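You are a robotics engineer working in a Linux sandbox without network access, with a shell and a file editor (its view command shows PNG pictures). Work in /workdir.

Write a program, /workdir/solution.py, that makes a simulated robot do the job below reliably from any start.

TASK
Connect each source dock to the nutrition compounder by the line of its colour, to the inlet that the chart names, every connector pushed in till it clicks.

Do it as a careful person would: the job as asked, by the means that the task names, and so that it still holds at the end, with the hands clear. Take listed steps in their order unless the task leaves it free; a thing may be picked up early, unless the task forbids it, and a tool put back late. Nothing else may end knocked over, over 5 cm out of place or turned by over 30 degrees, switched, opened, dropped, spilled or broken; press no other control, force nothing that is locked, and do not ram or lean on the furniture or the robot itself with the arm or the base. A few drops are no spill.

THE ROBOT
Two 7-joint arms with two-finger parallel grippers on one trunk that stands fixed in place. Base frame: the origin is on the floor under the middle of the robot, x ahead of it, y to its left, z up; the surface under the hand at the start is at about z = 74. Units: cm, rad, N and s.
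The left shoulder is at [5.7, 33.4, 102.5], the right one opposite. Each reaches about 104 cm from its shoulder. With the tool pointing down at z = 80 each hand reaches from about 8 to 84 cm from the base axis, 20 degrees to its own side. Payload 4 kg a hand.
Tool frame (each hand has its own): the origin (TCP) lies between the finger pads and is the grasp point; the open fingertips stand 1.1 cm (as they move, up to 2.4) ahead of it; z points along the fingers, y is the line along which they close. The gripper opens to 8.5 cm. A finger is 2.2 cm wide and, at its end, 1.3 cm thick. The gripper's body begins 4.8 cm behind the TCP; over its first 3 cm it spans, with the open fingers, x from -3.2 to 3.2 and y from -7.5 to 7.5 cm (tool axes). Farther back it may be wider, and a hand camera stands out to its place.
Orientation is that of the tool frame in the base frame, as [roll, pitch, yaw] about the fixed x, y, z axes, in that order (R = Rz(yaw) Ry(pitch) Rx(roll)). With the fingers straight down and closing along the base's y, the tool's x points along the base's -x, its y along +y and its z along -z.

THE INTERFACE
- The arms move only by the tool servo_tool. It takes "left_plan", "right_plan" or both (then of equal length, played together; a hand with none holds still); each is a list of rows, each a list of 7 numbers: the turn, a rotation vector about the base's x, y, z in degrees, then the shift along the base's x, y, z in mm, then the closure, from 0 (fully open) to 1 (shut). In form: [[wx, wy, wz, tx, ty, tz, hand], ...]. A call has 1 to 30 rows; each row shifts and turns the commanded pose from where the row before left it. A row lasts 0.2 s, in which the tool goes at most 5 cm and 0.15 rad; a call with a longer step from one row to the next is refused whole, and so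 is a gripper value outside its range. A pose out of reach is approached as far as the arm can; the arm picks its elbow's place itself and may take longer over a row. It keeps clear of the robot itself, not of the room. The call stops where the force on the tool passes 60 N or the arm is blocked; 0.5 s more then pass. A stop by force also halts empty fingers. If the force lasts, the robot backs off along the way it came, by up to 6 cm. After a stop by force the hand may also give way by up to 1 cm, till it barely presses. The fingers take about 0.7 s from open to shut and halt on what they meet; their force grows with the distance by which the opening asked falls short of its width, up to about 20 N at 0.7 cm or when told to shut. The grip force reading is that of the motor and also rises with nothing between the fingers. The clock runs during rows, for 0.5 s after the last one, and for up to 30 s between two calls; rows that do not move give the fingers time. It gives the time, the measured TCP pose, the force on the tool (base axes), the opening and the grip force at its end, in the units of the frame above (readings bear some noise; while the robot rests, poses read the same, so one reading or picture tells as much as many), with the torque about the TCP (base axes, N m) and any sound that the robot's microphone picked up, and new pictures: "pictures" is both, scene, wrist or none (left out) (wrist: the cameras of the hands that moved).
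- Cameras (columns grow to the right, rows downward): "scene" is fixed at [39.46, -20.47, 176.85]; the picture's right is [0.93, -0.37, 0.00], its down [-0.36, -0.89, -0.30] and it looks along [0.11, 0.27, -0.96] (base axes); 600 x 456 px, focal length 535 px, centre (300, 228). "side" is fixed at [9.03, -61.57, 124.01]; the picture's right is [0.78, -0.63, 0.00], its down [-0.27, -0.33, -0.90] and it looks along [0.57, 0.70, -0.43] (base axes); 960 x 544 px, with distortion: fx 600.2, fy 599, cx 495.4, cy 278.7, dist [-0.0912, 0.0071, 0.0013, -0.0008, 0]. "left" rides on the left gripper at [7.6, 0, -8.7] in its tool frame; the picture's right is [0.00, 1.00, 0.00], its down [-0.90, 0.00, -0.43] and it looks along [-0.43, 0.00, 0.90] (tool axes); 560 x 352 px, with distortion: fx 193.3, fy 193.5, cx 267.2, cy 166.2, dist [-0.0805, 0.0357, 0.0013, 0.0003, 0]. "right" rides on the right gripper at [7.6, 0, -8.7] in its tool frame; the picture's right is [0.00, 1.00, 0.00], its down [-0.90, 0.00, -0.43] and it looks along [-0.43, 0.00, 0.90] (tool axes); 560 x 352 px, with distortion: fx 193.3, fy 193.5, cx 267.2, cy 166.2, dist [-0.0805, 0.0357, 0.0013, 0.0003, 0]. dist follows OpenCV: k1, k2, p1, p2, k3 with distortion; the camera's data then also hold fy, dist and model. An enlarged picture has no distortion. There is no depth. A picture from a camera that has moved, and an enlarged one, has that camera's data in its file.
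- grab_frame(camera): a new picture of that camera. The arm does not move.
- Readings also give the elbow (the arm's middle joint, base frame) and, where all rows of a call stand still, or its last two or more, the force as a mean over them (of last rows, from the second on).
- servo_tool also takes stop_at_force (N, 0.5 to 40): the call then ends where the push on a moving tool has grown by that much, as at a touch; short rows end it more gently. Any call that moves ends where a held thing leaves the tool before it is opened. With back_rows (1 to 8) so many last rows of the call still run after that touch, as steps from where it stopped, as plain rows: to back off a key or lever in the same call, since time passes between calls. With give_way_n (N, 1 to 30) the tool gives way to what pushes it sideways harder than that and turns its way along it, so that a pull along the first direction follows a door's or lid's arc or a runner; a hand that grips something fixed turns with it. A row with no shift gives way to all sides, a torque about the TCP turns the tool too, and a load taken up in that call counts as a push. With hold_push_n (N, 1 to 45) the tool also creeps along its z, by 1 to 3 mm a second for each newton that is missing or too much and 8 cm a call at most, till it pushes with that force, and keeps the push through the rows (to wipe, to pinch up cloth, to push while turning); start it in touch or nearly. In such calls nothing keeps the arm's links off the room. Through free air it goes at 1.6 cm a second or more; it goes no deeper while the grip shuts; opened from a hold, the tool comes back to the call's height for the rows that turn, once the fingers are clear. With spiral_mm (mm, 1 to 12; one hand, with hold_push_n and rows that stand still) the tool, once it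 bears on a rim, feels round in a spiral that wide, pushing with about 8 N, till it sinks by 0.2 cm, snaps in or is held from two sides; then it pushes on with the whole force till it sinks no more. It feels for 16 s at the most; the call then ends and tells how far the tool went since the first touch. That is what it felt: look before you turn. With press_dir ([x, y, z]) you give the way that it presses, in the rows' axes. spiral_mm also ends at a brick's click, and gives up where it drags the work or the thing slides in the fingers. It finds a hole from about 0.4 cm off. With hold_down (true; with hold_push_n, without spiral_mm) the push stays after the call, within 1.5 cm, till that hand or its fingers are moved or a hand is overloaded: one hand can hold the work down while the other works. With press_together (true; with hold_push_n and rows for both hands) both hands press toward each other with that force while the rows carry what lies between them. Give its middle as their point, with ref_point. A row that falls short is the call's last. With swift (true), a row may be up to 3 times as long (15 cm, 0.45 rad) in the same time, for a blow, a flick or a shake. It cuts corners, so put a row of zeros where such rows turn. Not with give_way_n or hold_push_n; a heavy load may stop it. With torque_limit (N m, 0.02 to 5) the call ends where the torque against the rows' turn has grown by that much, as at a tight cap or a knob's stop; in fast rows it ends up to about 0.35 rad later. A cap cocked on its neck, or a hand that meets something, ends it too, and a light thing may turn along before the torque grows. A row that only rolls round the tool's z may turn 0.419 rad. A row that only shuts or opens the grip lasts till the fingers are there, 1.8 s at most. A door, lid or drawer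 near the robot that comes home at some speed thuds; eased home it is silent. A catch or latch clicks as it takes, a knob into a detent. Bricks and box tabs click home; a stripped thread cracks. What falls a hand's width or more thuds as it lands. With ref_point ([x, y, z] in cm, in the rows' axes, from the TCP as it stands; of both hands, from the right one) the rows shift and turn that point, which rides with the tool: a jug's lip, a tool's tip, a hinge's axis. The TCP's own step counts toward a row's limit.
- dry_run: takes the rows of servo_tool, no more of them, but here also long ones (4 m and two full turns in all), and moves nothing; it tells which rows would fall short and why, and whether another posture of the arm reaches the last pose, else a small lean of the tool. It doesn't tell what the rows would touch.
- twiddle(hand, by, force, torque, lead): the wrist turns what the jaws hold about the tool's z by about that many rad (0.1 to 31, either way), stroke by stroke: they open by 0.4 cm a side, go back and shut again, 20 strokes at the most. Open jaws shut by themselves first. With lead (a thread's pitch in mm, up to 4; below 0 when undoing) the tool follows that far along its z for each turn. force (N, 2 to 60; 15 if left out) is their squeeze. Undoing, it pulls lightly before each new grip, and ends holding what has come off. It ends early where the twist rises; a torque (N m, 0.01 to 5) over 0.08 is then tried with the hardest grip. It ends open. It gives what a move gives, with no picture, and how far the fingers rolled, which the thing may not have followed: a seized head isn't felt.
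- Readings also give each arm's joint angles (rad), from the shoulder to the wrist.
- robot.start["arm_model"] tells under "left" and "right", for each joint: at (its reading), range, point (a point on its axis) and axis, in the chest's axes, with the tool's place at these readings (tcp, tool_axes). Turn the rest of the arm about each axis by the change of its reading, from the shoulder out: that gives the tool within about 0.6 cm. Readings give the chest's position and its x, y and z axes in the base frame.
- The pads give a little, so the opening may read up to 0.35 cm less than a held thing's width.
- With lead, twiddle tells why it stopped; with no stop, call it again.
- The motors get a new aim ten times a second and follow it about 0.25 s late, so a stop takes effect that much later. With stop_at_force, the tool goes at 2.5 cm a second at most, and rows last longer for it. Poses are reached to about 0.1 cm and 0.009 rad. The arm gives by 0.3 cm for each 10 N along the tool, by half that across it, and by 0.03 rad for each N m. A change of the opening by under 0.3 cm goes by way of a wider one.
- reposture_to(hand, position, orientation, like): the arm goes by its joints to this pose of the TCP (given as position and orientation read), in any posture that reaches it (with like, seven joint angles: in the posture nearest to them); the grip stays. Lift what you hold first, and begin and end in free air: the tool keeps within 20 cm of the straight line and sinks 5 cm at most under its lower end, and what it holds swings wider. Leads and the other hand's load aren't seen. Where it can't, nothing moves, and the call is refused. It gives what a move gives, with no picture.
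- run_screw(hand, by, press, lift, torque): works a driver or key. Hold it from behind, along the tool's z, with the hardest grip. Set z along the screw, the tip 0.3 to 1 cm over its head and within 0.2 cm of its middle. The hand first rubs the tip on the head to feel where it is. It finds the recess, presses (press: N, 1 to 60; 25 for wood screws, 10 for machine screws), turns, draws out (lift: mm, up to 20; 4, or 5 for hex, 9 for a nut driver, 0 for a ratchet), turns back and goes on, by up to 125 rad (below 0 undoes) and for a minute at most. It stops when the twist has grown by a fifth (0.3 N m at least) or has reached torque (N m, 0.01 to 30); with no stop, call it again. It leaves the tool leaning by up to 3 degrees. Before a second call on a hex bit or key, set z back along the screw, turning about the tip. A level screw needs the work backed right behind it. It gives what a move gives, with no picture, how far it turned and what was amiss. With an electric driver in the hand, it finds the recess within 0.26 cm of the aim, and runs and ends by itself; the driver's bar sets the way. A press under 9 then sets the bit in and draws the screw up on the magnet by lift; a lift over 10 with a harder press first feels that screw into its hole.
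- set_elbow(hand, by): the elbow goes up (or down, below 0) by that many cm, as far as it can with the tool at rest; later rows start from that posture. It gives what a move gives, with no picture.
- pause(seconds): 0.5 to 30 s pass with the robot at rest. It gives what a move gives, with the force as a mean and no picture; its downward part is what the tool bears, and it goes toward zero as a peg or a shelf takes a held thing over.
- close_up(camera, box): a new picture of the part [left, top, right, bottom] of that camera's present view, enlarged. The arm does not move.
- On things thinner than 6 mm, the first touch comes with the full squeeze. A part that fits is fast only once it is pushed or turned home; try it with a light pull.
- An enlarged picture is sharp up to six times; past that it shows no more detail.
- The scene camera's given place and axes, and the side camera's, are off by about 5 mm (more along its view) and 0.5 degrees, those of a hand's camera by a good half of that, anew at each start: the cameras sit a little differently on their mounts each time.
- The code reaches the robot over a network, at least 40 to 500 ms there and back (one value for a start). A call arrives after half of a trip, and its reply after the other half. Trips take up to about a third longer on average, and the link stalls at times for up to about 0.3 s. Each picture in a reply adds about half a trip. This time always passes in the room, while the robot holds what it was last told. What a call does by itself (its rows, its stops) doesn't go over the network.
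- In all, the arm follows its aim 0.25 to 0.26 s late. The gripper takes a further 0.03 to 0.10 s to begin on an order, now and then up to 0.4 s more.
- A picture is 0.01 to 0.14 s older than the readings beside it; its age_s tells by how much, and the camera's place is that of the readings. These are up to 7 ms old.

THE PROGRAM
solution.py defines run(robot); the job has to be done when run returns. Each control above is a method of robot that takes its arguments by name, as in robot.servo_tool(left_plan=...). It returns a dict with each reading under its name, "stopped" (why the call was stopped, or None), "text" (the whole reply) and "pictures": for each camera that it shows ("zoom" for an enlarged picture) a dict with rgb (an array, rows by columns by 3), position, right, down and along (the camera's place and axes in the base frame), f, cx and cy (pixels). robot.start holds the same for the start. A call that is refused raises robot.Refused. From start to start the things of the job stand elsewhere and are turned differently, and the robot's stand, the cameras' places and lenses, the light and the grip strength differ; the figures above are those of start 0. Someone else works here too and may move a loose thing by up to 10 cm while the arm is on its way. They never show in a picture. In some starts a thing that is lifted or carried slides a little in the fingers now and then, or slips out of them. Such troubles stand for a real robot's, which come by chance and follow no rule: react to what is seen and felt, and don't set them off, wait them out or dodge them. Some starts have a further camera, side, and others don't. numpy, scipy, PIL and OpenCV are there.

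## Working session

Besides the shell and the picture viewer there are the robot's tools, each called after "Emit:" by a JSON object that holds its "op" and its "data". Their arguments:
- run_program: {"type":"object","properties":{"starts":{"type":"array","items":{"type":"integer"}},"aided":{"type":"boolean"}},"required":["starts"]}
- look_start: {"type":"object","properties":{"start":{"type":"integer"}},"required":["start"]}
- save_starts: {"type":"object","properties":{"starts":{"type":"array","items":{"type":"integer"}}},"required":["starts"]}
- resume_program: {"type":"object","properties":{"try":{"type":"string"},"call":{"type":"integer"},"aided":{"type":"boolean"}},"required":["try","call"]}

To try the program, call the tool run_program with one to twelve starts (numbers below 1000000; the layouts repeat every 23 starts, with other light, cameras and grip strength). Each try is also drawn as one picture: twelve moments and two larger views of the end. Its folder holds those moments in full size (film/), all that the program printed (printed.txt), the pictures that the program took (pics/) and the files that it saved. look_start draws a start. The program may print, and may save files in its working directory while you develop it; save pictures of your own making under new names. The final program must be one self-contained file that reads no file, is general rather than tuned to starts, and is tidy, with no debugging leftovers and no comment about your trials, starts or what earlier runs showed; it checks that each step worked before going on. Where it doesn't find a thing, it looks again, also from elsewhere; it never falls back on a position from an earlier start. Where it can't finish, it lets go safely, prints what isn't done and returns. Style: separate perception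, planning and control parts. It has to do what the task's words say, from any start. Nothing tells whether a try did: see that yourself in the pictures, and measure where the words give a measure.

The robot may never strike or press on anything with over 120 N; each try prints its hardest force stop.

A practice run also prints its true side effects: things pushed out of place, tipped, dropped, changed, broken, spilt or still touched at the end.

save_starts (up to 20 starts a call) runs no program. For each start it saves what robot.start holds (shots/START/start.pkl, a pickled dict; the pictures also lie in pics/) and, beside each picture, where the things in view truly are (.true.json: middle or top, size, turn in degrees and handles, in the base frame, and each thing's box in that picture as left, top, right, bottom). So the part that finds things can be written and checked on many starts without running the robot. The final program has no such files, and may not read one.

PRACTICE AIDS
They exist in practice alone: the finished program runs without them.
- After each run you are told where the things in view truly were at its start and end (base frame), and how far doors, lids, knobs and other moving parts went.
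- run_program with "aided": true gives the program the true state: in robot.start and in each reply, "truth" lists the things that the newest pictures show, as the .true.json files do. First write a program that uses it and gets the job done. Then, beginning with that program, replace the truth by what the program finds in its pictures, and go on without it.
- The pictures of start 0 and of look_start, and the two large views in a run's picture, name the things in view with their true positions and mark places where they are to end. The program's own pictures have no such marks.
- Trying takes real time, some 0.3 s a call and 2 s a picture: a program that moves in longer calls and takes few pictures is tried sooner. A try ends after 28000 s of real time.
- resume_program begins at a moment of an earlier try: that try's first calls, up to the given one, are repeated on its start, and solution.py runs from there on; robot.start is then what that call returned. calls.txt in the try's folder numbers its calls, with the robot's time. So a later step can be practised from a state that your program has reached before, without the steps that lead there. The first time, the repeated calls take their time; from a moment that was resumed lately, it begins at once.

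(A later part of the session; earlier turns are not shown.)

```bash
cd /workdir; cat src/e_planning.py
```

```text
# ---------------------------------------------------------------------------------------------
# Planning
# ---------------------------------------------------------------------------------------------

EASY_POSTURE = np.array([-0.26, 0.8, -0.8, 1.7, 1.0, 1.1, 1.3])
JOINT_MARGIN = 0.1
GRIP_TILT = 18.0
GRIP_BACK = 2.25                       # of the TCP behind a held connector's shoulder
PRESS_BACK = 4.8                       # the same, when it is pushed from behind
HOVER = 11.0                           # from where the hand takes a close look
LANES = (28.0, 51.0)                   # distance from the middle, for inner and outer docks
LANE_END = -42.0                       # where the bend of a laid-out line lies
HANG = 23.5                            # lift that takes a line held at its bend off the table
TRAIL = 29.0                           # way back while lowering it, so that its ends are dragged
CLEAR_OF_STATION = -20.0


@dataclass
class Pose:
    position: np.ndarray
    axes: np.ndarray

    def shifted(self, shift):
        return Pose(self.position + shift, self.axes)

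    def backed(self, distance):
        return self.shifted(-distance * self.axes[:, 2])

    def way_to(self, other):
        """The shift and the rotation vector that lead to another pose."""
        return other.position - self.position, Rotation.from_matrix(other.axes @ self.axes.T).as_rotvec()


def camera_pose(place, axes):
    """The tool's pose that puts its camera at a place."""
    return Pose(place - axes @ CAMERA_IN_TOOL, axes)


@dataclass
class Hold:
    """How a connector sits in the hand: its shoulder in the tool's axes, and the tilt that levels it."""
    shoulder: np.ndarray
    tilt: float

    @classmethod
    def intended(cls):
        axes = tool_axes(GRIP_TILT)
        rise = -axes[2] @ [PAD_HALF_WIDTH, 0, PAD_REACH] - BODY_RADIUS
        return cls(np.array([GRIP_BACK, 0, -rise]) @ axes, GRIP_TILT)

    @classmethod
    def measured(cls, pose, connector):
        tilt = np.degrees(np.arcsin(connector.axis @ pose.axes[:, 2]))
        return cls((connector.shoulder - pose.position) @ pose.axes, tilt)

    @classmethod
    def from_behind(cls):
        """With the fingers on the tube and against the connector's back."""
        axes = tool_axes(GRIP_TILT)
        return cls(np.array([PRESS_BACK, 0, -1.25]) @ axes, GRIP_TILT)

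    def pose(self, shoulder, yaw):
        axes = tool_axes(self.tilt, yaw)
        return Pose(shoulder - axes @ self.shoulder, axes)

    def connector(self, pose):
        return Connector(pose.position + pose.axes @ self.shoulder, pose.axes @ tool_axes(self.tilt)[0])

    def fits_socket(self):
        """Whether the fingers stay behind the shoulder, and the hand off the bottles."""
        ahead = tool_axes(self.tilt)[0] @ (self.shoulder - [-PAD_HALF_WIDTH, 0, PAD_REACH])
        return ahead > 0.1 and 8 < self.tilt < 35


def grasp_pose(connector):
    return Hold.intended().pose(connector.shoulder, heading_of(connector.axis))


class Reach:
    """What one arm can reach, by the model of its joints."""

    def __init__(self, start, hand):
        self.model = {name: np.array(value) for name, value in start["arm_model"][hand].items()}
        self.chest = Pose(np.array(start["chest position"]), np.array(start["chest axes"]).T)
        self.limits = self.model["range"].T + [[JOINT_MARGIN], [-JOINT_MARGIN]]
        shoulder, elbow, wrist = self.model["point"][[1, 3, 5]]
        self.shoulder = self.chest.position + self.chest.axes @ shoulder
        self.arm_length = np.linalg.norm(elbow - shoulder) + np.linalg.norm(wrist - elbow)
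        self.hand_length = np.linalg.norm(self.model["tcp"] - wrist)

    def tool_pose(self, joints):
        shift, turn = self.chest.position, self.chest.axes
        for axis, point, angle in zip(self.model["axis"], self.model["point"], joints - self.model["at"]):
            step = cv2.Rodrigues(axis * angle)[0]
            shift, turn = shift + turn @ (point - step @ point), turn @ step
        return Pose(shift + turn @ self.model["tcp"], turn @ self.model["tool_axes"].T)

    def posture(self, pose, near):
        """Joint angles for a pose, near to the given ones; None if it is out of reach."""
        if np.linalg.norm(pose.backed(self.hand_length).position - self.shoulder) > 0.97 * self.arm_length:
            return None

        def errors(joints):
            tool = self.tool_pose(joints)
            return np.concatenate([5 * (tool.position - pose.position),
                                   100 * (tool.axes - pose.axes).ravel(), joints - near])

        fit = least_squares(errors, near, bounds=self.limits, ftol=1e-3, max_nfev=40)
        return fit.x if np.abs(fit.fun[:12]).max() < 1 else None

    def follow(self, poses):
        """The posture to begin a path in and the least room to a joint's limit on it, or None."""
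        joints, room = EASY_POSTURE, np.inf
        for pose in reversed(poses):
            joints = self.posture(pose, joints)
            if joints is None:
                return None
            room = min(room, np.abs(joints - self.limits).min())
        return joints, room

    def drawn_in(self, pose):
        """The pose, moved level towards the shoulder if the arm would have to stretch for it."""
        arm = pose.backed(self.hand_length).position - self.shoulder
        level = arm - arm[2] * UP
        excess = np.linalg.norm(level) - np.sqrt(max((0.95 * self.arm_length) ** 2 - arm[2] ** 2, 0))
        return pose.shifted(-max(excess, 0) * unit(level))


@dataclass
class Grip:
    """A place to take a line from straight above, on its tube or on a connector."""
    point: np.ndarray
    heading: float
    radius: float
    cost: float = 0.0

    @property
    def gap(self):
        return TUBE_GAP if self.radius == TUBE_RADIUS else CONNECTOR_GAP

    def pose(self, near_yaw):
        yaw = near_yaw + wrap(2 * (self.heading - near_yaw)) / 2
        return Pose(self.point + (PAD_REACH - self.radius) * UP, tool_axes(0, yaw))


@dataclass
class Shift:
    """Carrying a line along a path of poses that begins with the grip."""
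    colour: str
    hand: str
    posture: np.ndarray
    grip: Grip
    path: list
    anchored: bool = False


@dataclass
class Plug:
    """Taking a connector from the table and seating it."""
    colour: str
    hand: str
    posture: np.ndarray
    connector: Connector
    socket: object


class Reseat(Plug):
    """Seating a connector that stands in its socket without having clicked."""


def nearer_first(point):
    return sorted(SIDES, key=lambda hand: -SIDES[hand] * point[1])


def other_points(lines, colour):
    return np.vstack([line.points for name, line in lines.items() if name != colour])


def crowding(lines, colour, grip):
    """How far other lines, or other parts of this one, reach into the room for the fingers."""
    axes = np.array([heading_vector(grip.heading), heading_vector(grip.heading + 90)]).T
    own, others = (np.abs((points - grip.point) @ axes)
                   for points in (lines[colour].points, other_points(lines, colour)))
    offsets = np.vstack([others, own[own[:, 1] > 3 * grip.radius + 0.6]])
    room = [PAD_HALF_WIDTH + 0.5, grip.gap / 2 + FINGER_THICKNESS + 0.3]
    return np.sort(np.append((room - offsets).min(1), np.zeros(3)))[-3]


def connector_grip(connector, cost=0.0):
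    return Grip(connector.middle, heading_of(connector.axis), BODY_RADIUS, cost)


def tube_grips(lines, colour, wish):
    """Places to grip a tube, cheapest first, by wish and by room for the fingers."""
    line, grips = lines[colour], []
    places = thinned(line.points, 1.0)
    places = places[distances(places, [one.middle for one in line.connectors]) > 4.5]
    for place, cost in zip(places, wish(places) if len(places) else []):
        piece = line.points[np.linalg.norm(line.points - place, axis=1) < 1.5]
        if len(piece) > 8:
            grip = Grip(piece.mean(0), heading_of(long_axis(piece)), TUBE_RADIUS)
            grips.append(replace(grip, cost=cost + min(35 * crowding(lines, colour, grip), 28)))
    return sorted(grips, key=lambda grip: grip.cost)


def room_for_fingers(lines, colour, connector):
    return crowding(lines, colour, connector_grip(connector)) < 0.1


class Planner:
    """Keeps track of the sockets and chooses the next step from where the lines lie."""

    def __init__(self, station, chart, reaches):
        self.station, self.reaches = station, reaches
        inner_first = sorted(HUES, key=lambda colour: abs(station.lateral(colour)))
        self.ends = {colour: (chart[colour], colour) for colour in inner_first}
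        self.lanes = {colour: np.sign(station.lateral(colour)) * LANES[rank // 2]
                      for rank, colour in enumerate(inner_first)}
        self.seated = set()
        self.stuck = {}
        self.begun = set()
        self.failed_grips = []
        self.shifts, self.misses, self.presses = Counter(), Counter(), Counter()

    def open_ends(self, colour):
        return [socket for socket in self.ends[colour] if socket not in self.seated]

    def next_step(self, lines):
        return next(filter(None, self.options(lines)), None)

    def options(self, lines):
        """The steps worth trying, best first; None for one that cannot be done."""
        for colour in self.ends:
            for socket in self.stuck.keys() & self.ends[colour]:
                yield self.plan_reseat(colour, socket)
        loose = [colour for colour in self.ends if len(self.open_ends(colour)) == 2]
        for colour in self.ends:
            if len(self.open_ends(colour)) == 1:
                yield self.plan_plug(colour, lines)
                yield self.plan_tug(colour, lines)
        yield self.plan_lay_out([colour for colour in loose if not self.in_lane(colour, lines)], lines)
        for colour in loose:
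            yield self.plan_plug(colour, lines)
            yield self.plan_lay_out([colour], lines)

    def clear_of_station(self, pose):
        """Whether the hand in this pose and above it keeps off the station and its plugs."""
        body = np.vstack([at.position + GRIPPER @ pose.axes.T for at in (pose, pose.backed(HOVER))])
        inward, left, height = self.station.locate(body).T
        front = np.where(height < DOCK_SIZE, 0, SOCKET_LENGTH) - 0.3
        for socket in self.seated:
            front[(np.abs(left - self.station.lateral(socket)) < 1.6) & (height < DOCK_SIZE)] = -6
        return not np.any((inward > front) & (np.abs(left) < self.station.half_width + 0.7))

    def set_back(self, point, inward=CLEAR_OF_STATION):
        """The point, moved away from the station if it is nearer to it than inward."""
        return point + min(0, inward - self.station.locate(point)[0]) * self.station.inward

    def lane_yaw(self, lateral):
        """Lines far to the side point outward, which suits the wrist."""
        return self.station.yaw + np.sign(lateral) * np.interp(abs(lateral), LANES, (0, 17))

    def rest_place(self, colour):
        """A free place and heading for a line's end that the line reaches from both its sockets."""
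        side = np.sign(self.lanes[colour])
        lateral = self.station.lateral(self.ends[colour][0]) + side * (15 + 3 * (self.shifts[colour] % 2))
        return self.station.point(-22, lateral, 0), self.station.yaw + 25 * side

    def in_lane(self, colour, lines):
        """Whether a loose line lies apart in its lane; less is asked once it has been handled."""
        line, lane = lines[colour], self.lanes[colour]
        if self.shifts[colour] > 3:
            return True
        touching = distances(line.points, other_points(lines, colour)) < 1.0
        if len(line.connectors) < 2 or touching.sum() > 3:
            return False
        if colour in self.begun:
            return True
        places = self.station.locate(np.array([one.middle for one in line.connectors]))
        turns = [wrap(heading_of(one.axis) - self.lane_yaw(lane)) for one in line.connectors]
        most_offset, most_turn = (14, 100) if self.shifts[colour] else (7, 35)
        return (places[:, 0].max() < -13 and abs(places[:, 1].mean() - lane) < most_offset
                and np.abs(turns).max() < most_turn)

    def best_grips(self, grips):
        """A few of the grips, apart from each other; those near to a failed one cost more."""
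        kept = []
        grips = [replace(grip, cost=grip.cost + 15 * np.sum(distances(self.failed_grips, [grip.point]) < 3))
                 for grip in grips] if self.failed_grips else grips
        for grip in sorted(grips, key=lambda grip: grip.cost):
            if len(kept) < 8 and distances([grip.point], [other.point for other in kept])[0] > 2.5:
                kept.append(grip)
        return kept

    def plan_carry(self, colour, hand, grip, turn, places):
        """Gripping a line and taking it through places, turning it between the first two; or None."""
        reach, plans = self.reaches[hand], []
        places = [places[0], (places[0] + places[1]) / 2, *places[1:]]
        for yaw in (grip.heading, grip.heading + 180):
            path = [grip.pose(yaw)]
            for i, place in enumerate(places):
                axes = tool_axes(0, yaw + min(i / 2, 1) * turn)
                path.append(reach.drawn_in(Pose(place + PAD_REACH * UP, axes)))
            way = self.clear_of_station(path[0]) and reach.follow(path)
            if way:
                plans.append((way[1], Shift(colour, hand, way[0], grip, path)))
        return max(plans, key=lambda plan: plan[0])[1] if plans else None

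    def lay_out_choices(self, colour, lines):
        """Grips on a line, best at its bend, and places to take it to, as (cost, lateral, grip)."""
        line, lane = lines[colour], self.lanes[colour]
        ends = [one.middle for one in line.connectors]

        def wish(points):
            to_ends = distances(points, ends or [self.station.middle])
            return to_ends.max() - to_ends

        grips = tube_grips(lines, colour, wish) + [connector_grip(one, 19) for one in line.connectors]
        grips = self.best_grips(grips)
        others = self.station.locate(other_points(lines, colour))
        for lateral in (lane, *np.sign(lane) * np.array([12, 0, -12])):
            crowded = np.sum((others[:, 0] < -18) & (np.abs(others[:, 1] - lateral) < 9)) > 10
            cost = 5 * line.covered + 8 * crowded + abs(lateral - lane) / 3 + 2 * self.shifts[colour]
            yield from ((cost + grip.cost, lateral, grip) for grip in grips)

    def plan_lay_out(self, colours, lines):
        """Lifting one of these loose lines and laying it down in or towards its lane."""
        choices = [(*choice, colour) for colour in colours
                   for choice in self.lay_out_choices(colour, lines)]
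        for _, lateral, grip, colour in sorted(choices, key=lambda choice: choice[0]):
            yaw, bend = self.lane_yaw(lateral), self.station.point(LANE_END, lateral, 0)
            lifted = self.set_back(0.2 * grip.point + 0.8 * lines[colour].points.mean(0)) + HANG * UP
            descent = [bend + TRAIL * heading_vector(yaw) + HANG * UP, bend + 0.4 * UP]
            turn = wrap(2 * (yaw + 90 - grip.heading)) / 2
            for hand in nearer_first(bend):
                top = Pose(descent[0] + PAD_REACH * UP, tool_axes(0, 90 * SIDES[hand]))
                if self.reaches[hand].posture(top, EASY_POSTURE) is None:
                    continue
                step = self.plan_carry(colour, hand, grip, turn, [lifted, *descent])
                if step:
                    return step
        return None

    def plan_tug(self, colour, lines):
        """Bringing the free end of a half connected line to its rest place."""
        free = lines[colour].connectors[:1]
        anchor = next(self.station.sockets[end] for end in self.ends[colour] if end in self.seated)
        place, yaw = self.rest_place(colour)

        def wish(points):
            to_anchor = distances(points, [anchor])
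            return distances(points, [free[0].middle]) if free else to_anchor.max() - to_anchor

        grips = tube_grips(lines, colour, wish) + [connector_grip(one, 7) for one in free]
        for grip in self.best_grips(grips):
            outward = free[0].shoulder - grip.point if free else grip.point - anchor
            heading = grip.heading + 180 * (heading_vector(grip.heading) @ outward < 0)
            places = [self.set_back(grip.point, -10) + 8 * UP, place + 4 * heading_vector(yaw) + 8 * UP,
                      place + 0.4 * UP]
            for turn, hand in product((wrap(yaw - heading), 0), nearer_first(grip.point)):
                step = self.plan_carry(colour, hand, grip, turn, places)
                if step:
                    return replace(step, anchored=True)
        return None

    def plan_plug(self, colour, lines):
        """Seating the loose connector nearest to the line's next socket, if it can be taken."""
        socket = self.open_ends(colour)[0]
        mouth = self.station.sockets[socket]
        connectors = lines[colour].connectors[:len(self.open_ends(colour))]
        if not connectors or self.misses[colour] >= 2:
            return None
        connector = min(connectors, key=lambda one: abs((one.middle - mouth) @ self.station.left))
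        if not room_for_fingers(lines, colour, connector) or not self.clear_of_station(grasp_pose(connector)):
            return None
        return self.plan_hand(Plug, colour, connector, socket)

    def plan_reseat(self, colour, socket):
        shoulder = self.station.sockets[socket] - self.stuck[socket] * self.station.inward
        return self.plan_hand(Reseat, colour, Connector(shoulder, self.station.inward), socket)

    def plan_hand(self, kind, colour, connector, socket):
        """A step of this kind for the hand that does it with most ease, or None."""
        seat = Connector(self.station.sockets[socket], self.station.inward)
        halfway = Connector((connector.shoulder + seat.shoulder) / 2, connector.axis + seat.axis)
        path = [grasp_pose(one) for one in (connector, halfway, seat)]
        ways = {hand: reach.follow(path) for hand, reach in self.reaches.items()}
        hand = max(filter(ways.get, ways), key=lambda hand: ways[hand][1], default=None)
        return hand and kind(colour, hand, ways[hand][0], connector, socket)
```

```bash
cd /workdir; cat src/d_lines.py
```

```text
@dataclass
class Connector:
    shoulder: np.ndarray
    axis: np.ndarray
    score: float = 0.0

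    @property
    def middle(self):
        return self.shoulder - BODY_LENGTH / 2 * self.axis


@dataclass
class Line:
    """What is seen of a line: its points, taken to lie on the table, and its loose connectors."""
    points: np.ndarray
    connectors: list
    covered: bool


def on_open_table(view, station, points):
    """Which points lie on the work surface and are not behind the station in this view."""
    where, eye = station.locate(points), station.locate(view.origin)
    share = (SOCKET_LENGTH - eye[0]) / np.maximum(where[..., 0] - eye[0], 1e-3)
    passing = (eye[1] + share * (where[..., 1] - eye[1])) * np.sign(where[..., 1])
    beside = np.minimum(passing, np.abs(where[..., 1])) > station.half_width + 1.2
    within = (np.abs(where[..., 1]) < 70) & (where[..., 0] > -50) & (where[..., 0] < 20)
    return within & ((where[..., 0] < SOCKET_LENGTH - 1.0) | beside)


def guess_connector(view, vivid, tinted, middle):
    """The lying connector near a point that best explains a vivid body and a tinted tube."""
    axes = CIRCLE @ np.eye(3)[:2]
    across = unit(np.cross(axes, middle - view.origin))
    shifts = np.linspace(-0.9, 0.9, 7)

    def share(mask, places, offsets):
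        s, t = np.array(list(product(places, offsets))).T
        along = (shifts[:, None] + s)[:, None, :, None] * axes[:, None]
        pixels = view.project(middle + along + t[:, None] * across[:, None])
        return pick(mask, pixels).mean(-1)

    body = (-1.0, -0.3, 0.4, 1.1)
    scores = (share(vivid, body, (-0.5, 0.5)) - 0.6 * share(vivid, body, (-1.15, 1.15))
              + 0.5 * share(tinted, (-2.0, -2.6, -3.2, -3.8), (0.0,))
              - 0.5 * share(vivid, (2.1, 2.7), (-0.3, 0.3))
              - 0.3 * share(vivid, (-2.3, -2.9), (-0.8, 0.8)))
    scores = ndimage.gaussian_filter(scores, 0.5, mode=("nearest", "wrap"))
    shift, turn = np.unravel_index(scores.argmax(), scores.shape)
    return Connector(middle + (shifts[shift] + BODY_LENGTH / 2) * axes[turn], axes[turn], scores.max())


def find_connectors(view, station, colour, tinted):
    """The connectors that lie on the table, as the thick and vivid places in a line's mask."""
    vivid = tinted & (view.saturation > 0.25)
    thickness = ndimage.gaussian_filter(ndimage.distance_transform_edt(vivid), 1.0)
    pixels = np.argwhere(vivid & (thickness == ndimage.maximum_filter(thickness, 5)))[:, ::-1]
    middles = view.at_height(pixels, station.table + BODY_RADIUS)
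    radii = thickness[pixels[:, 1], pixels[:, 0]] / view.pixels_per_cm(middles)
    plugs = np.array([[mouth - back * station.inward for back in range(1, 8)]
                      for mouth in station.sockets.values()])
    plugs = plugs[colour_mask(view.sample(plugs), colour, 0.25)[:, 1]].reshape(-1, 3)
    free = distances(pixels, view.project(plugs)) > 1.3 * view.pixels_per_cm(middles)
    middles = middles[free & (radii > 0.5) & (radii < 1.6) & on_open_table(view, station, middles)]
    guesses = [guess_connector(view, vivid, tinted, middle) for middle in middles]
    return [guess for guess in guesses if guess.score > 0.9]


def distinct(connectors):
    """The best of each group of sightings of the same connector."""
    kept = []
    for connector in sorted(connectors, key=lambda connector: -connector.score):
        if all(np.linalg.norm(connector.middle - other.middle) > 1.8 for other in kept):
            kept.append(connector)
    return kept


def count_cuts(mask, others):
    """How often a line is cut in two by other lines lying across it."""
    joined, _ = ndimage.label(ndimage.binary_dilation(mask | others, iterations=2))
    homes = [joined[piece[0, 1], piece[0, 0]] for piece in blobs(ndimage.binary_dilation(mask), 30)]
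    return len(homes) - len(set(homes))


def lines_in_view(view, station):
    masks, points = {}, {}
    for colour in HUES:
        mask = colour_mask(view.rgb, colour, 0.11) & (view.rgb.max(2) > 30)
        pixels = np.vstack([np.empty((0, 2), int), *blobs(mask, 12)])
        seen = view.at_height(pixels, station.table + TUBE_RADIUS)
        keep = on_open_table(view, station, seen)
        masks[colour] = np.zeros_like(mask)
        masks[colour][pixels[keep, 1], pixels[keep, 0]] = True
        points[colour] = seen[keep]
    everything = np.any(list(masks.values()), axis=0)
    return {colour: Line(points[colour], find_connectors(view, station, colour, mask),
                         count_cuts(mask, everything) > 0) for colour, mask in masks.items()}


def without_specks(points):
    company = cKDTree(thinned(points, 1.0)).query_ball_point(points, 6.0, return_length=True)
    return points[company > 8]


def find_lines(views, station):
    """The lines by colour, as some views show them together."""
    sightings = [lines_in_view(view, station) for view in views]
    lines = {}
    for colour in HUES:
        parts = [sighting[colour] for sighting in sightings]
        fullest = max(parts, key=lambda part: len(thinned(part.points, 2.0)))
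        connectors = distinct([one for part in parts for one in part.connectors])
        points = without_specks(thinned(np.vstack([part.points for part in parts]), 0.2))
        lines[colour] = Line(points, connectors[:2], fullest.covered)
    return lines


def fit_lying(view, colour, guess):
    """The exact place of a connector on the table."""
    def place(x):
        axis = heading_vector(heading_of(guess.axis) + x[2])
        return guess.middle + [x[0], x[1], 0] + BODY_LENGTH / 2 * axis, axis

    image = colourfulness(view.rgb, colour)
    x, met = fit_solid(view, image, CONNECTOR, place, [0.4, 0.4, 15], (0.5, 0.25, 0.12))
    return Connector(*place(x), met)


def fit_held(view, colour, expected):
    """The exact place of a connector between the fingers, where it may have slid and tipped.
    It is found by those of its rims that the fingers leave in view."""
    chroma = np.ptp(view.rgb, axis=2) * colour_mask(view.rgb, colour, 0.0)
    chroma = ndimage.gaussian_filter(chroma, 1.2) / (np.percentile(chroma, 97) + 1e-6)
    left = np.cross(UP, expected.axis)
    moves = np.array([expected.axis, UP, left])
    along, radius, angle = np.array([(s, r, np.radians(side * a)) for s, r, angles in HELD_RIMS
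                                     for a in angles for side in (-1, 1)]).T[..., None]

    def rate(middle, reach, steps):
        """A grid of changes (slide, rise, shift, pitch), their likelihood and the best contrast."""
        changes = middle + np.array(list(product(*map(np.linspace, -reach, reach, steps))))
        pitch = np.radians(changes[:, None, 3:])
        axes = np.cos(pitch) * expected.axis + np.sin(pitch) * UP
        centres = expected.middle + changes[:, None, :3] @ moves + (along + BODY_LENGTH / 2) * axes
        outward = np.cos(angle) * np.cross(axes, left) + np.sin(angle) * left
        pixels = view.project(np.array([centres + (radius + e) * outward for e in (-0.06, 0.06)]))
        inside, outside = pick(chroma, pixels).mean(-1)
        best = max((inside - outside).max(), 1e-6)
        unusual = np.log1p((changes / [0.4, 0.25, 0.1, 8]) ** 2).sum(1)
        return changes, 64 * (inside - outside) / best - 4 * unusual, best

    changes, likelihood, _ = rate([-0.3, 0, 0, 0], np.array([1.3, 0.7, 0.08, 24]), (27, 15, 3, 17))
    changes, likelihood, contrast = rate(changes[likelihood.argmax()],
                                         np.array([0.4, 0.25, 0.08, 4]), (17, 21, 5, 9))
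    slide, rise, _, pitch = np.average(changes, 0, np.exp(likelihood - likelihood.max()))
    axis = heading_vector(heading_of(expected.axis), pitch)
    middle = expected.middle + slide * expected.axis + rise * UP
    return Connector(middle + BODY_LENGTH / 2 * axis, axis, contrast)


def seat_gap(view, station, socket, colour):
    """How far the connector in a socket stands off from its seat; None if there is none."""
    mouth = station.sockets[socket]
    to_camera = view.origin - mouth
    top = mouth + BODY_RADIUS * unit(to_camera - to_camera @ station.inward * station.inward)
    gaps = np.arange(-0.8, 4.5, 0.02)
    coloured = colour_mask(view.sample(top - gaps[None, :, None] * station.inward), colour, 0.25)[0]
    ahead = np.lib.stride_tricks.sliding_window_view(coloured, round(BODY_LENGTH / 0.02))
    starts = np.flatnonzero(ahead[:, :12].all(1) & (ahead.mean(1) > 0.7))
    bare = np.flatnonzero(~coloured[:60])
    starts = starts[starts > bare[0]] if len(bare) else starts
    return gaps[starts[0]] if len(starts) else None
```

```bash
cd /workdir; cat src/f_control.py src/g_job.py
```

```text
# ---------------------------------------------------------------------------------------------
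# Control
# ---------------------------------------------------------------------------------------------

TOUCH_FORCE = 4.0
TUG_FORCE = 6.0                        # below what pulls a seated connector out
RIM_FORCE = 9.0                        # the hardest push on a connector outside its socket,
GRIP_FORCE = 15.0                      # in it,
PRESS_FORCE = 25.0                     # and from behind
ENTERED = 0.8                          # nearer to its seat than this, a connector is in the socket
ARM_STIFFNESS = 30.0                   # N/cm
MAX_ROWS = 30


class Setback(Exception):
    """A step did not work out."""


class Rig:
    """The robot, its latest readings and the sounds that it has heard."""

    def __init__(self, robot):
        self.robot = robot
        self.readings = dict(robot.start)
        self.sounds = ""

    def call(self, control, **arguments):
        try:
            reply = getattr(self.robot, control)(**arguments)
        except self.robot.Refused as refusal:
            raise Setback(f"{control} was refused: {refusal}") from refusal
        self.readings.update(reply)
        self.sounds += str(reply.get("heard") or "")
        return reply

    def times_heard(self, sound):
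        return self.sounds.count(sound)


class Arm:
    """One arm with its gripper and its camera."""

    def __init__(self, rig, hand):
        self.rig, self.hand, self.side = rig, hand, SIDES[hand]
        self.closure = 0.0
        self.mount = np.zeros(6)
        self.first_picture, self.first_pose = rig.readings["pictures"][hand], self.pose

    def reading(self, name):
        return np.array(self.rig.readings[f"{self.hand}_{name}"])

    @property
    def pose(self):
        return Pose(self.reading("position"), Rotation.from_euler("xyz", self.reading("orientation")).as_matrix())

    @property
    def holding(self):
        return self.closure == 1.0 and self.reading("opening") > 0.2

    def row(self, shift=np.zeros(3), turn=np.zeros(3)):
        return [*np.degrees(turn).tolist(), *(10 * shift).tolist(), self.closure]

    def play(self, rows, **options):
        """Runs the rows; returns why they were stopped, or None."""
        for first in range(0, len(rows), MAX_ROWS):
            plan = {f"{self.hand}_plan": rows[first:first + MAX_ROWS]}
            stopped = self.rig.call("servo_tool", **plan, **options)["stopped"]
            if stopped:
                return stopped
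        return None

    def rows_through(self, poses):
        rows, stride = [], 2.5 if self.closure == 1.0 else 4.0
        for start, end in zip([self.pose, *poses], poses):
            shift, turn = start.way_to(end)
            count = int(max(np.linalg.norm(shift) / stride, np.linalg.norm(turn) / 0.12)) + 1
            rows += [self.row(shift / count, turn / count)] * count
        return rows

    def move(self, *poses, within=1.0, rest=0, **options):
        """Goes through the poses in straight lines, to end within so many cm of the last."""
        was_holding = self.holding
        for _ in range(4):
            stopped = self.play(self.rows_through(poses) + [self.row()] * rest, **options)
            if stopped or was_holding != self.holding:
                raise Setback(f"the {self.hand} hand was stopped: {stopped or 'it lost its hold'}")
            poses = poses[-1:]
            shift, turn = self.pose.way_to(poses[0])
            error = max(np.linalg.norm(shift), 10 * np.linalg.norm(turn))
            if error < within:
                return
        if error > within + 0.3:
            raise Setback(f"the {self.hand} hand fell short by {error:.1f} cm")

    def travel(self, pose, posture=EASY_POSTURE):
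        """Goes by the joints to a pose high over the table."""
        orientation = Rotation.from_matrix(pose.axes).as_euler("xyz")
        try:
            self.rig.call("reposture_to", hand=self.hand, position=pose.position.tolist(),
                          orientation=orientation.tolist(), like=posture.tolist())
        except Setback:
            self.move(pose, within=3.0)

    def set_gap(self, gap):
        """Opens the fingers to a width; zero shuts them on what is there."""
        self.closure = 1.0 - gap / STROKE
        self.play([self.row()])

    def take(self, pose, width, most_above):
        """Feels down to a pose on the table and shuts the fingers on a thing of this width."""
        self.move(pose.shifted(1.6 * UP), within=0.12)
        self.play(self.rows_through([pose.shifted(-0.4 * UP)]), stop_at_force=TOUCH_FORCE)
        if self.pose.position[2] > pose.position[2] + most_above:
            raise Setback("a finger came down on something")
        self.set_gap(0.0)
        self.check_grip(width)

    def check_grip(self, width):
        if not width - 0.3 < self.reading("opening") < width + 0.15:
            opening = self.reading("opening")
            self.set_gap(CONNECTOR_GAP)
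            raise Setback(f"the fingers shut to {opening:.2f} cm on what should be {width} cm wide")

    def push_home(self, seat, direction, enough):
        """Pushes towards a seat, giving way sideways, till there is a click or till
        enough(short, resistance) holds; then eases off. Returns the last of those two."""
        clicks = self.rig.times_heard("snap")
        for _ in range(30):
            way, turn = self.pose.way_to(seat)
            force = self.reading("ft_force")
            short, resistance = way @ direction, -force @ direction
            if self.rig.times_heard("snap") > clicks:
                self.play([self.row(0.15 * direction), self.row()])
                break
            if enough(short, resistance) or not self.holding:
                break
            sideways = way + force / ARM_STIFFNESS
            sideways -= sideways @ direction * direction
            advance = 0.3 if short > 1.4 and resistance < 2 else 0.18
            self.play([self.row(sideways + advance * direction, 0.7 * turn), self.row(), self.row()])
        push = -self.reading("ft_force") @ direction
        self.play([self.row(-np.clip(push / 22, 0, 0.7) * direction)])
        return short, resistance

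    def look(self, box):
        picture = self.rig.call("close_up", camera=self.hand, box=[int(edge) for edge in box])
        return View(picture["pictures"]["zoom"], self.hand, self.mount)

    def look_at(self, point, magnification):
        in_tool = (point - self.pose.position) @ self.pose.axes
        pixel = View(self.first_picture, self.hand).project(self.first_pose.position + self.first_pose.axes @ in_tool)
        size = np.array(self.first_picture["rgb"].shape[1::-1])
        half = size / magnification / 2
        pixel = np.clip(pixel, half, size - half)
        return self.look([*pixel - half, *pixel + half])

    def look_around(self):
        """Two overlapping pictures of all that the gripper does not hide."""
        size = np.tile(self.first_picture["rgb"].shape[1::-1], 2)
        return [self.look(size * box) for box in ((0, 0, 0.64, 0.64), (0.36, 0, 1, 0.64))]


# ---------------------------------------------------------------------------------------------
# The job
# ---------------------------------------------------------------------------------------------

# Poses of the left tool as (x, y, z, tilt, yaw); those of the right one are their mirror images.
LOOKOUTS = ((36, 30, 110, 36, -15), (34, 38, 114, 30, -20), (42, 22, 112, 40, -5))
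SURVEYS = ((36, 40, 110, 15, 0), (33, 32, 114, 6, 0), (44, 46, 112, 18, 0))
ASIDE = (30, 60, 110, 15, 30)
# Places of the left camera before the station as (inward, left, height, tilt, yaw, roll).
CHART_VIEW = (-28, 4, 34, 50, 0, 0)
SOCKET_VIEWS = ((-24, 10, 14, 52, 0, 0), (-23, 21, 14, 52, -20, 0), (-23, 2, 13, 62, 18, 0),
                (-24, 10, 15, 55, 0, 25), (-24, 10, 14, 55, 0, -22))
SEAT_VIEW = (-15, 14, 30, 18, 0, 0)
# Changes of place for looking again, and of aim as (left, up) for pushing again.
OTHER_PLACES = ((0, 0, 0), (-2, 3, 2), (-1, -2, 4))
OTHER_AIMS = ((0, 0), (0, 0), (0, 0.2), (0, -0.2))
TRAVEL_HEIGHT = 30.0
SEATED_GAP = 0.25                      # the catch sits further out than this
CLEAR_CONTRAST = 0.45                  # of a held connector's rims, if it is well seen
MAX_STEPS, MAX_SETBACKS = 70, 9


class Job:
    def __init__(self, robot):
        self.rig = Rig(robot)
        self.arms = {hand: Arm(self.rig, hand) for hand in SIDES}
        self.reaches = {hand: Reach(robot.start, hand) for hand in SIDES}
        self.station = self.planner = None
        self.unsure = False
        self.pops_checked = 0

    def run(self):
        """Does the job and returns what is left undone."""
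        self.station = self.find_station()
        chart = self.study_station()
        self.planner = Planner(self.station, chart, self.reaches)
        setbacks = 0
        for _ in range(MAX_STEPS):
            try:
                if self.unsure or self.popped() or not self.undone():
                    self.inspect()
                if not self.undone():
                    break
                self.do_next_step(SURVEYS[setbacks % len(SURVEYS)])
                setbacks = 0
            except Setback as setback:
                print(f"Looking again, as {setback}.")
                self.let_go()
                setbacks += 1
                if setbacks == MAX_SETBACKS:
                    break
        return self.undone()

    def popped(self):
        """Whether a connector has been heard coming out since the last inspection."""
        return self.rig.times_heard("pop") > self.pops_checked

    def undone(self):
        return [f"the {colour} line is not seated in "
                + ("its dock" if socket == colour else f"inlet {socket + 1}")
                for colour in HUES for socket in self.planner.open_ends(colour)]

    def do_next_step(self, survey):
        self.park(survey)
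        lines = find_lines([view for arm in self.arms.values() for view in arm.look_around()], self.station)
        step = self.planner.next_step(lines)
        if step is None:
            self.unsure = True
            raise Setback("no line was found that can be taken")
        arm = self.arms[step.hand]
        {Shift: self.shift, Plug: self.plug, Reseat: self.reseat}[type(step)](arm, step)
        self.rise(arm)

    # Getting about

    def park(self, where):
        for arm in self.arms.values():
            self.park_arm(arm, where)

    def park_arm(self, arm, where):
        x, y, z, tilt, yaw = where
        pose = Pose(np.array([x, arm.side * y, z], float), tool_axes(tilt, arm.side * yaw))
        if np.linalg.norm(pose.position - arm.pose.position) > 1:
            arm.travel(pose)

    def above(self, arm, pose):
        """The pose from which this one is reached, and to which the hand returns."""
        position = pose.position + (TRAVEL_HEIGHT - self.station.locate(pose.position)[2]) * UP
        position += min(0, CLEAR_OF_STATION - self.station.locate(position)[0]) * self.station.inward
        return self.reaches[arm.hand].drawn_in(Pose(position, pose.axes))

    def approach(self, arm, pose, posture, gap, working_at):
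        """Brings a hand down to a pose; the other steps aside if the work is on its half."""
        if min(arm.side * point[1] for point in working_at) < 5:
            self.park_arm(next(other for other in self.arms.values() if other is not arm), ASIDE)
        arm.travel(self.above(arm, pose), posture)
        arm.closure = 1.0 - gap / STROKE
        arm.move(pose, rest=1)

    def rise(self, arm):
        if self.station.locate(arm.pose.position)[2] < TRAVEL_HEIGHT - 3:
            clear = self.reaches[arm.hand].drawn_in(arm.pose.backed(7))
            arm.move(clear, self.above(arm, clear), within=4.0)

    def let_go(self):
        """Lowers whatever is held to the table, and lifts the hands clear."""
        for arm in self.arms.values():
            with suppress(Setback):
                if arm.holding:
                    over = self.planner.set_back(arm.pose.position, -12)
                    arm.move(Pose(over, arm.pose.axes), stop_at_force=TUG_FORCE)
                    height = self.station.locate(over)[2] - PAD_REACH - 1.0
                    arm.move(arm.pose.shifted(-height * UP), stop_at_force=TOUCH_FORCE)
            with suppress(Setback):
                if arm.closure == 1.0:
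                    arm.set_gap(CONNECTOR_GAP)
                self.rise(arm)

    def viewpoint(self, arm, view, change=(0, 0, 0)):
        inward, left, height = np.add(view[:3], change)
        tilt, yaw, roll = view[3:]
        axes = tool_axes(tilt, self.station.yaw + arm.side * yaw, arm.side * roll)
        return camera_pose(self.station.point(inward, arm.side * left, height), axes)

    # Learning the station

    def find_station(self):
        for lookout in LOOKOUTS:
            self.park(lookout)
            views = [arm.look_at(arm.pose.position, 1) for arm in self.arms.values()]
            station = find_docks(views)
            if station:
                return station
        raise Setback("the docks were not found")

    def study_station(self):
        """Measures the sockets and the cameras' mounts, and returns what the chart says."""
        for change in OTHER_PLACES:
            self.park(SURVEYS[0])
            chart_views, socket_views = zip(*[self.picture_station(arm, change) for arm in self.arms.values()])
            socket_views = sum(socket_views, [])
            measured = measure_station(socket_views, self.station)
            if measured is None:
                continue
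            self.station, mounts = measured
            for hand, arm in self.arms.items():
                arm.mount = mounts[hand]
            socket_views = [View(view.picture, view.hand, mounts[view.hand]) for view in socket_views]
            numerals = inlet_numerals(socket_views, self.station)
            if numerals is None:
                continue
            charts = [chart for view in chart_views if (chart := read_chart(view, self.station, numerals))]
            if charts and all(chart == charts[0] for chart in charts):
                return charts[0]
        raise Setback("the sockets could not be measured or the chart not be read")

    def picture_station(self, arm, change):
        """One hand's view of the chart and its views of the sockets."""
        station = self.station
        arm.mount = np.zeros(6)
        arm.travel(self.viewpoint(arm, CHART_VIEW, change))
        chart_view = arm.look_at(station.point(23, 0, 16), 2.5)
        labels = chart_labels(chart_view, station)
        if labels:
            chart_view = arm.look_at(labels[2], 4.5)
        socket_views = []
        for view in SOCKET_VIEWS:
            arm.move(self.viewpoint(arm, view, change), rest=2)
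            socket_views.append(arm.look_at(station.point(0, arm.side * 9.5, SOCKET_HEIGHT), 1.75))
        arm.move(self.viewpoint(arm, CHART_VIEW, (0, 6, -2)))
        self.park_arm(arm, SURVEYS[0])
        return chart_view, socket_views

    # Moving lines

    def shift(self, arm, step):
        planned, *path = step.path
        hover = self.reaches[arm.hand].drawn_in(planned.backed(HOVER))
        self.planner.failed_grips.append(step.grip.point)
        self.approach(arm, hover, step.posture, step.grip.gap, [pose.position for pose in step.path])
        grip = self.find_grip(arm, step)
        arm.take(grip.pose(heading_of(-planned.axes[:, 0])), 2 * grip.radius, most_above=0.7)
        self.planner.shifts[step.colour] += 1
        self.planner.misses[step.colour] = 0
        options = {"stop_at_force": TUG_FORCE} if step.anchored else {}
        arm.move(arm.pose.shifted(3 * UP), *path[:3], rest=3, within=3.0, **options)
        arm.move(*path[3:], **options)
        arm.set_gap(CONNECTOR_GAP)
        self.planner.failed_grips.clear()

    def find_grip(self, arm, step):
        """The planned grip as a close look shows it."""
        planned = step.grip.point
        if step.grip.radius == BODY_RADIUS:
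            return connector_grip(self.find_connector(arm, step.colour, planned)[0])
        lines = find_lines([arm.look_at(planned, 2)], self.station)
        grips = tube_grips(lines, step.colour, lambda points: 2 * distances(points, [planned]))
        grips = [grip for grip in grips if np.linalg.norm(grip.point - planned) < 2.5]
        if not grips:
            raise Setback(f"the {step.colour} line is no longer where it was")
        return grips[0]

    def find_connector(self, arm, colour, expected):
        """The connector at this place as a close look shows it, and the lines around it."""
        view = arm.look_at(expected, 2)
        lines = find_lines([view], self.station)
        near = [one for one in lines[colour].connectors if np.linalg.norm(one.middle - expected) < 3]
        if not near:
            raise Setback(f"the {colour} connector is no longer where it was")
        nearest = min(near, key=lambda one: np.linalg.norm(one.middle - expected))
        return fit_lying(view, colour, nearest), lines

    def plug(self, arm, step):
        self.planner.misses[step.colour] += 1
        self.pick_up(arm, step)
        self.planner.begun.add(step.colour)
        for left, up in OTHER_AIMS:
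            hold = self.measure_hold(arm, step)
            if hold is None:
                break
            if self.insert(arm, step, hold, left * self.station.left + up * UP):
                self.planner.misses[step.colour] = 0
                return
        self.put_down(arm, step.colour)
        raise Setback(f"the {step.colour} connector has to be gripped anew")

    def hover_over(self, arm, step):
        hover = self.reaches[arm.hand].drawn_in(grasp_pose(step.connector).backed(HOVER))
        mouth = self.station.sockets[step.socket]
        self.approach(arm, hover, step.posture, CONNECTOR_GAP, [hover.position, mouth])

    def pick_up(self, arm, step):
        self.hover_over(arm, step)
        connector, lines = self.find_connector(arm, step.colour, step.connector.middle)
        pose = grasp_pose(connector)
        if not (room_for_fingers(lines, step.colour, connector) and self.planner.clear_of_station(pose)):
            raise Setback(f"there is no room to take the {step.colour} connector")
        arm.take(pose, 2 * BODY_RADIUS, most_above=0.4)
        lifted = self.reaches[arm.hand].drawn_in(arm.pose.backed(9))
        arm.move(lifted, Pose(self.planner.set_back(lifted.position, -14), lifted.axes), within=3.0)

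    def measure_hold(self, arm, step):
        """Looks at the held connector where only the table is behind it; None if it sits badly."""
        intended, station = Hold.intended(), self.station
        pose = intended.pose(station.point(-13, 0.65 * station.lateral(step.socket), 7.5), station.yaw)
        arm.move(pose.shifted(max(0, arm.pose.position[2] - pose.position[2]) * UP), pose, rest=1)
        expected = intended.connector(arm.pose)
        view = arm.look_at(expected.middle - 0.5 * expected.axis, 4.5)
        connector = fit_held(view, step.colour, expected)
        hold = Hold.measured(arm.pose, connector)
        return hold if connector.score > CLEAR_CONTRAST and hold.fits_socket() else None

    def insert(self, arm, step, hold, aim):
        """Seats the held connector and lets go; False if it met the rim and is still in the hand."""
        inward, clicks = self.station.inward, self.rig.times_heard("snap")
        seat = hold.pose(self.station.sockets[step.socket] + aim, self.station.yaw)
        arm.move(seat.shifted(-3 * inward + 2.5 * UP), seat.shifted(-2 * inward), within=0.15)

        def enough(short, resistance):
            return short < -0.2 or resistance > (GRIP_FORCE if short < ENTERED else RIM_FORCE)

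        self.unsure = True
        short, _ = arm.push_home(seat, inward, enough)
        if self.rig.times_heard("snap") > clicks:
            self.let_seated(arm, step)
        elif not arm.holding:
            raise Setback(f"the {step.colour} connector slipped out of the fingers")
        elif short < ENTERED:
            self.press(arm, step, max(short, 0.4))
        else:
            self.back_out(arm)
        self.unsure = False
        return step.socket in self.planner.seated

    def press(self, arm, step, gap):
        """Pushes a connector home from behind, where it cannot slide through the fingers."""
        inward, clicks = self.station.inward, self.rig.times_heard("snap")
        seat = Hold.from_behind().pose(self.station.sockets[step.socket], self.station.yaw)
        self.planner.presses[step.socket] += 1
        for room in (0.55, 1.2):
            arm.set_gap(CONNECTOR_GAP)
            arm.move(seat.shifted(-(gap + room) * inward), within=0.15)
            arm.set_gap(0.0)
            if arm.reading("opening") < BODY_RADIUS:
                break
        arm.check_grip(2 * TUBE_RADIUS)
        short, resistance = arm.push_home(seat, inward, lambda short, resistance:
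                                          short < -0.6 or resistance > PRESS_FORCE)
        at_its_stop = resistance > PRESS_FORCE and short < SEATED_GAP
        if self.rig.times_heard("snap") == clicks and not at_its_stop:
            raise Setback(f"the {step.colour} connector did not click")
        self.let_seated(arm, step)

    def let_seated(self, arm, step):
        self.planner.seated.add(step.socket)
        arm.set_gap(CONNECTOR_GAP)

    def reseat(self, arm, step):
        """Presses a connector that stands in its socket, or takes it out if that has not helped."""
        pose = grasp_pose(step.connector)
        self.unsure = True
        self.hover_over(arm, step)
        arm.move(pose.backed(4), within=0.15)
        arm.move(pose, stop_at_force=TOUCH_FORCE)
        gap = self.planner.stuck.pop(step.socket)
        if self.planner.presses[step.socket] % 3 < 2:
            self.press(arm, step, gap)
        else:
            self.planner.presses[step.socket] += 1
            arm.set_gap(0.0)
            arm.check_grip(2 * BODY_RADIUS)
            self.back_out(arm)
            self.put_down(arm, step.colour)
        self.unsure = False

    def back_out(self, arm):
        out = arm.pose.shifted(-3 * self.station.inward)
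        arm.move(out, out.shifted(2.5 * UP))

    def put_down(self, arm, colour):
        place, yaw = self.planner.rest_place(colour)
        pose = Hold.intended().pose(place + 4 * heading_vector(yaw) + 1.5 * UP, yaw)
        arm.move(pose.shifted(7 * UP))
        arm.move(pose, stop_at_force=TOUCH_FORCE)
        arm.set_gap(CONNECTOR_GAP)

    # Checking

    def inspect(self):
        """Looks at every socket; after a pop, the worst one counts as unseated in any case."""
        planner, gaps = self.planner, {}
        self.park(SURVEYS[0])
        for arm in self.arms.values():
            gaps.update(self.measure_gaps(arm))
        most = SEATED_GAP if self.popped() else 2 * SEATED_GAP
        seated = {socket for socket in planner.seated if gaps.get(socket, np.inf) < most}
        if self.popped() and seated and seated == planner.seated == gaps.keys():
            seated.remove(max(seated, key=gaps.get))
        planner.seated = seated
        planner.stuck = {socket: max(gap, 0) for socket, gap in gaps.items() if socket not in seated}
        self.unsure, self.pops_checked = False, self.rig.times_heard("pop")

    def measure_gaps(self, arm):
        """How far each connector in a socket on this hand's side stands off from its seat."""
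        station, gaps = self.station, {}
        ends = [(socket, colour) for colour in HUES for socket in self.planner.ends[colour]
                if arm.side * station.lateral(socket) > 0]
        for change in OTHER_PLACES:
            pose = self.viewpoint(arm, SEAT_VIEW, change)
            arm.travel(self.above(arm, pose))
            arm.move(pose, rest=2)
            view = arm.look_at(station.point(0, arm.side * SEAT_VIEW[1], SOCKET_HEIGHT), 2.5)
            arm.move(self.above(arm, pose))
            for socket, colour in ends:
                gap = seat_gap(view, station, socket, colour)
                if gap is not None:
                    gaps[socket] = min(gap, gaps.get(socket, gap))
            if all(gaps.get(socket, np.inf) < SEATED_GAP for socket, _ in ends
                   if socket in self.planner.seated):
                break
        self.park_arm(arm, SURVEYS[0])
        return gaps


def run(robot):
    job = Job(robot)
    try:
        undone = job.run()
    except Setback as setback:
        undone = [f"no line is connected, as {setback}"]
    for item in undone:
        print(f"Not done: {item}.")
    if not undone:
        print("All eight connectors have clicked in.")
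```

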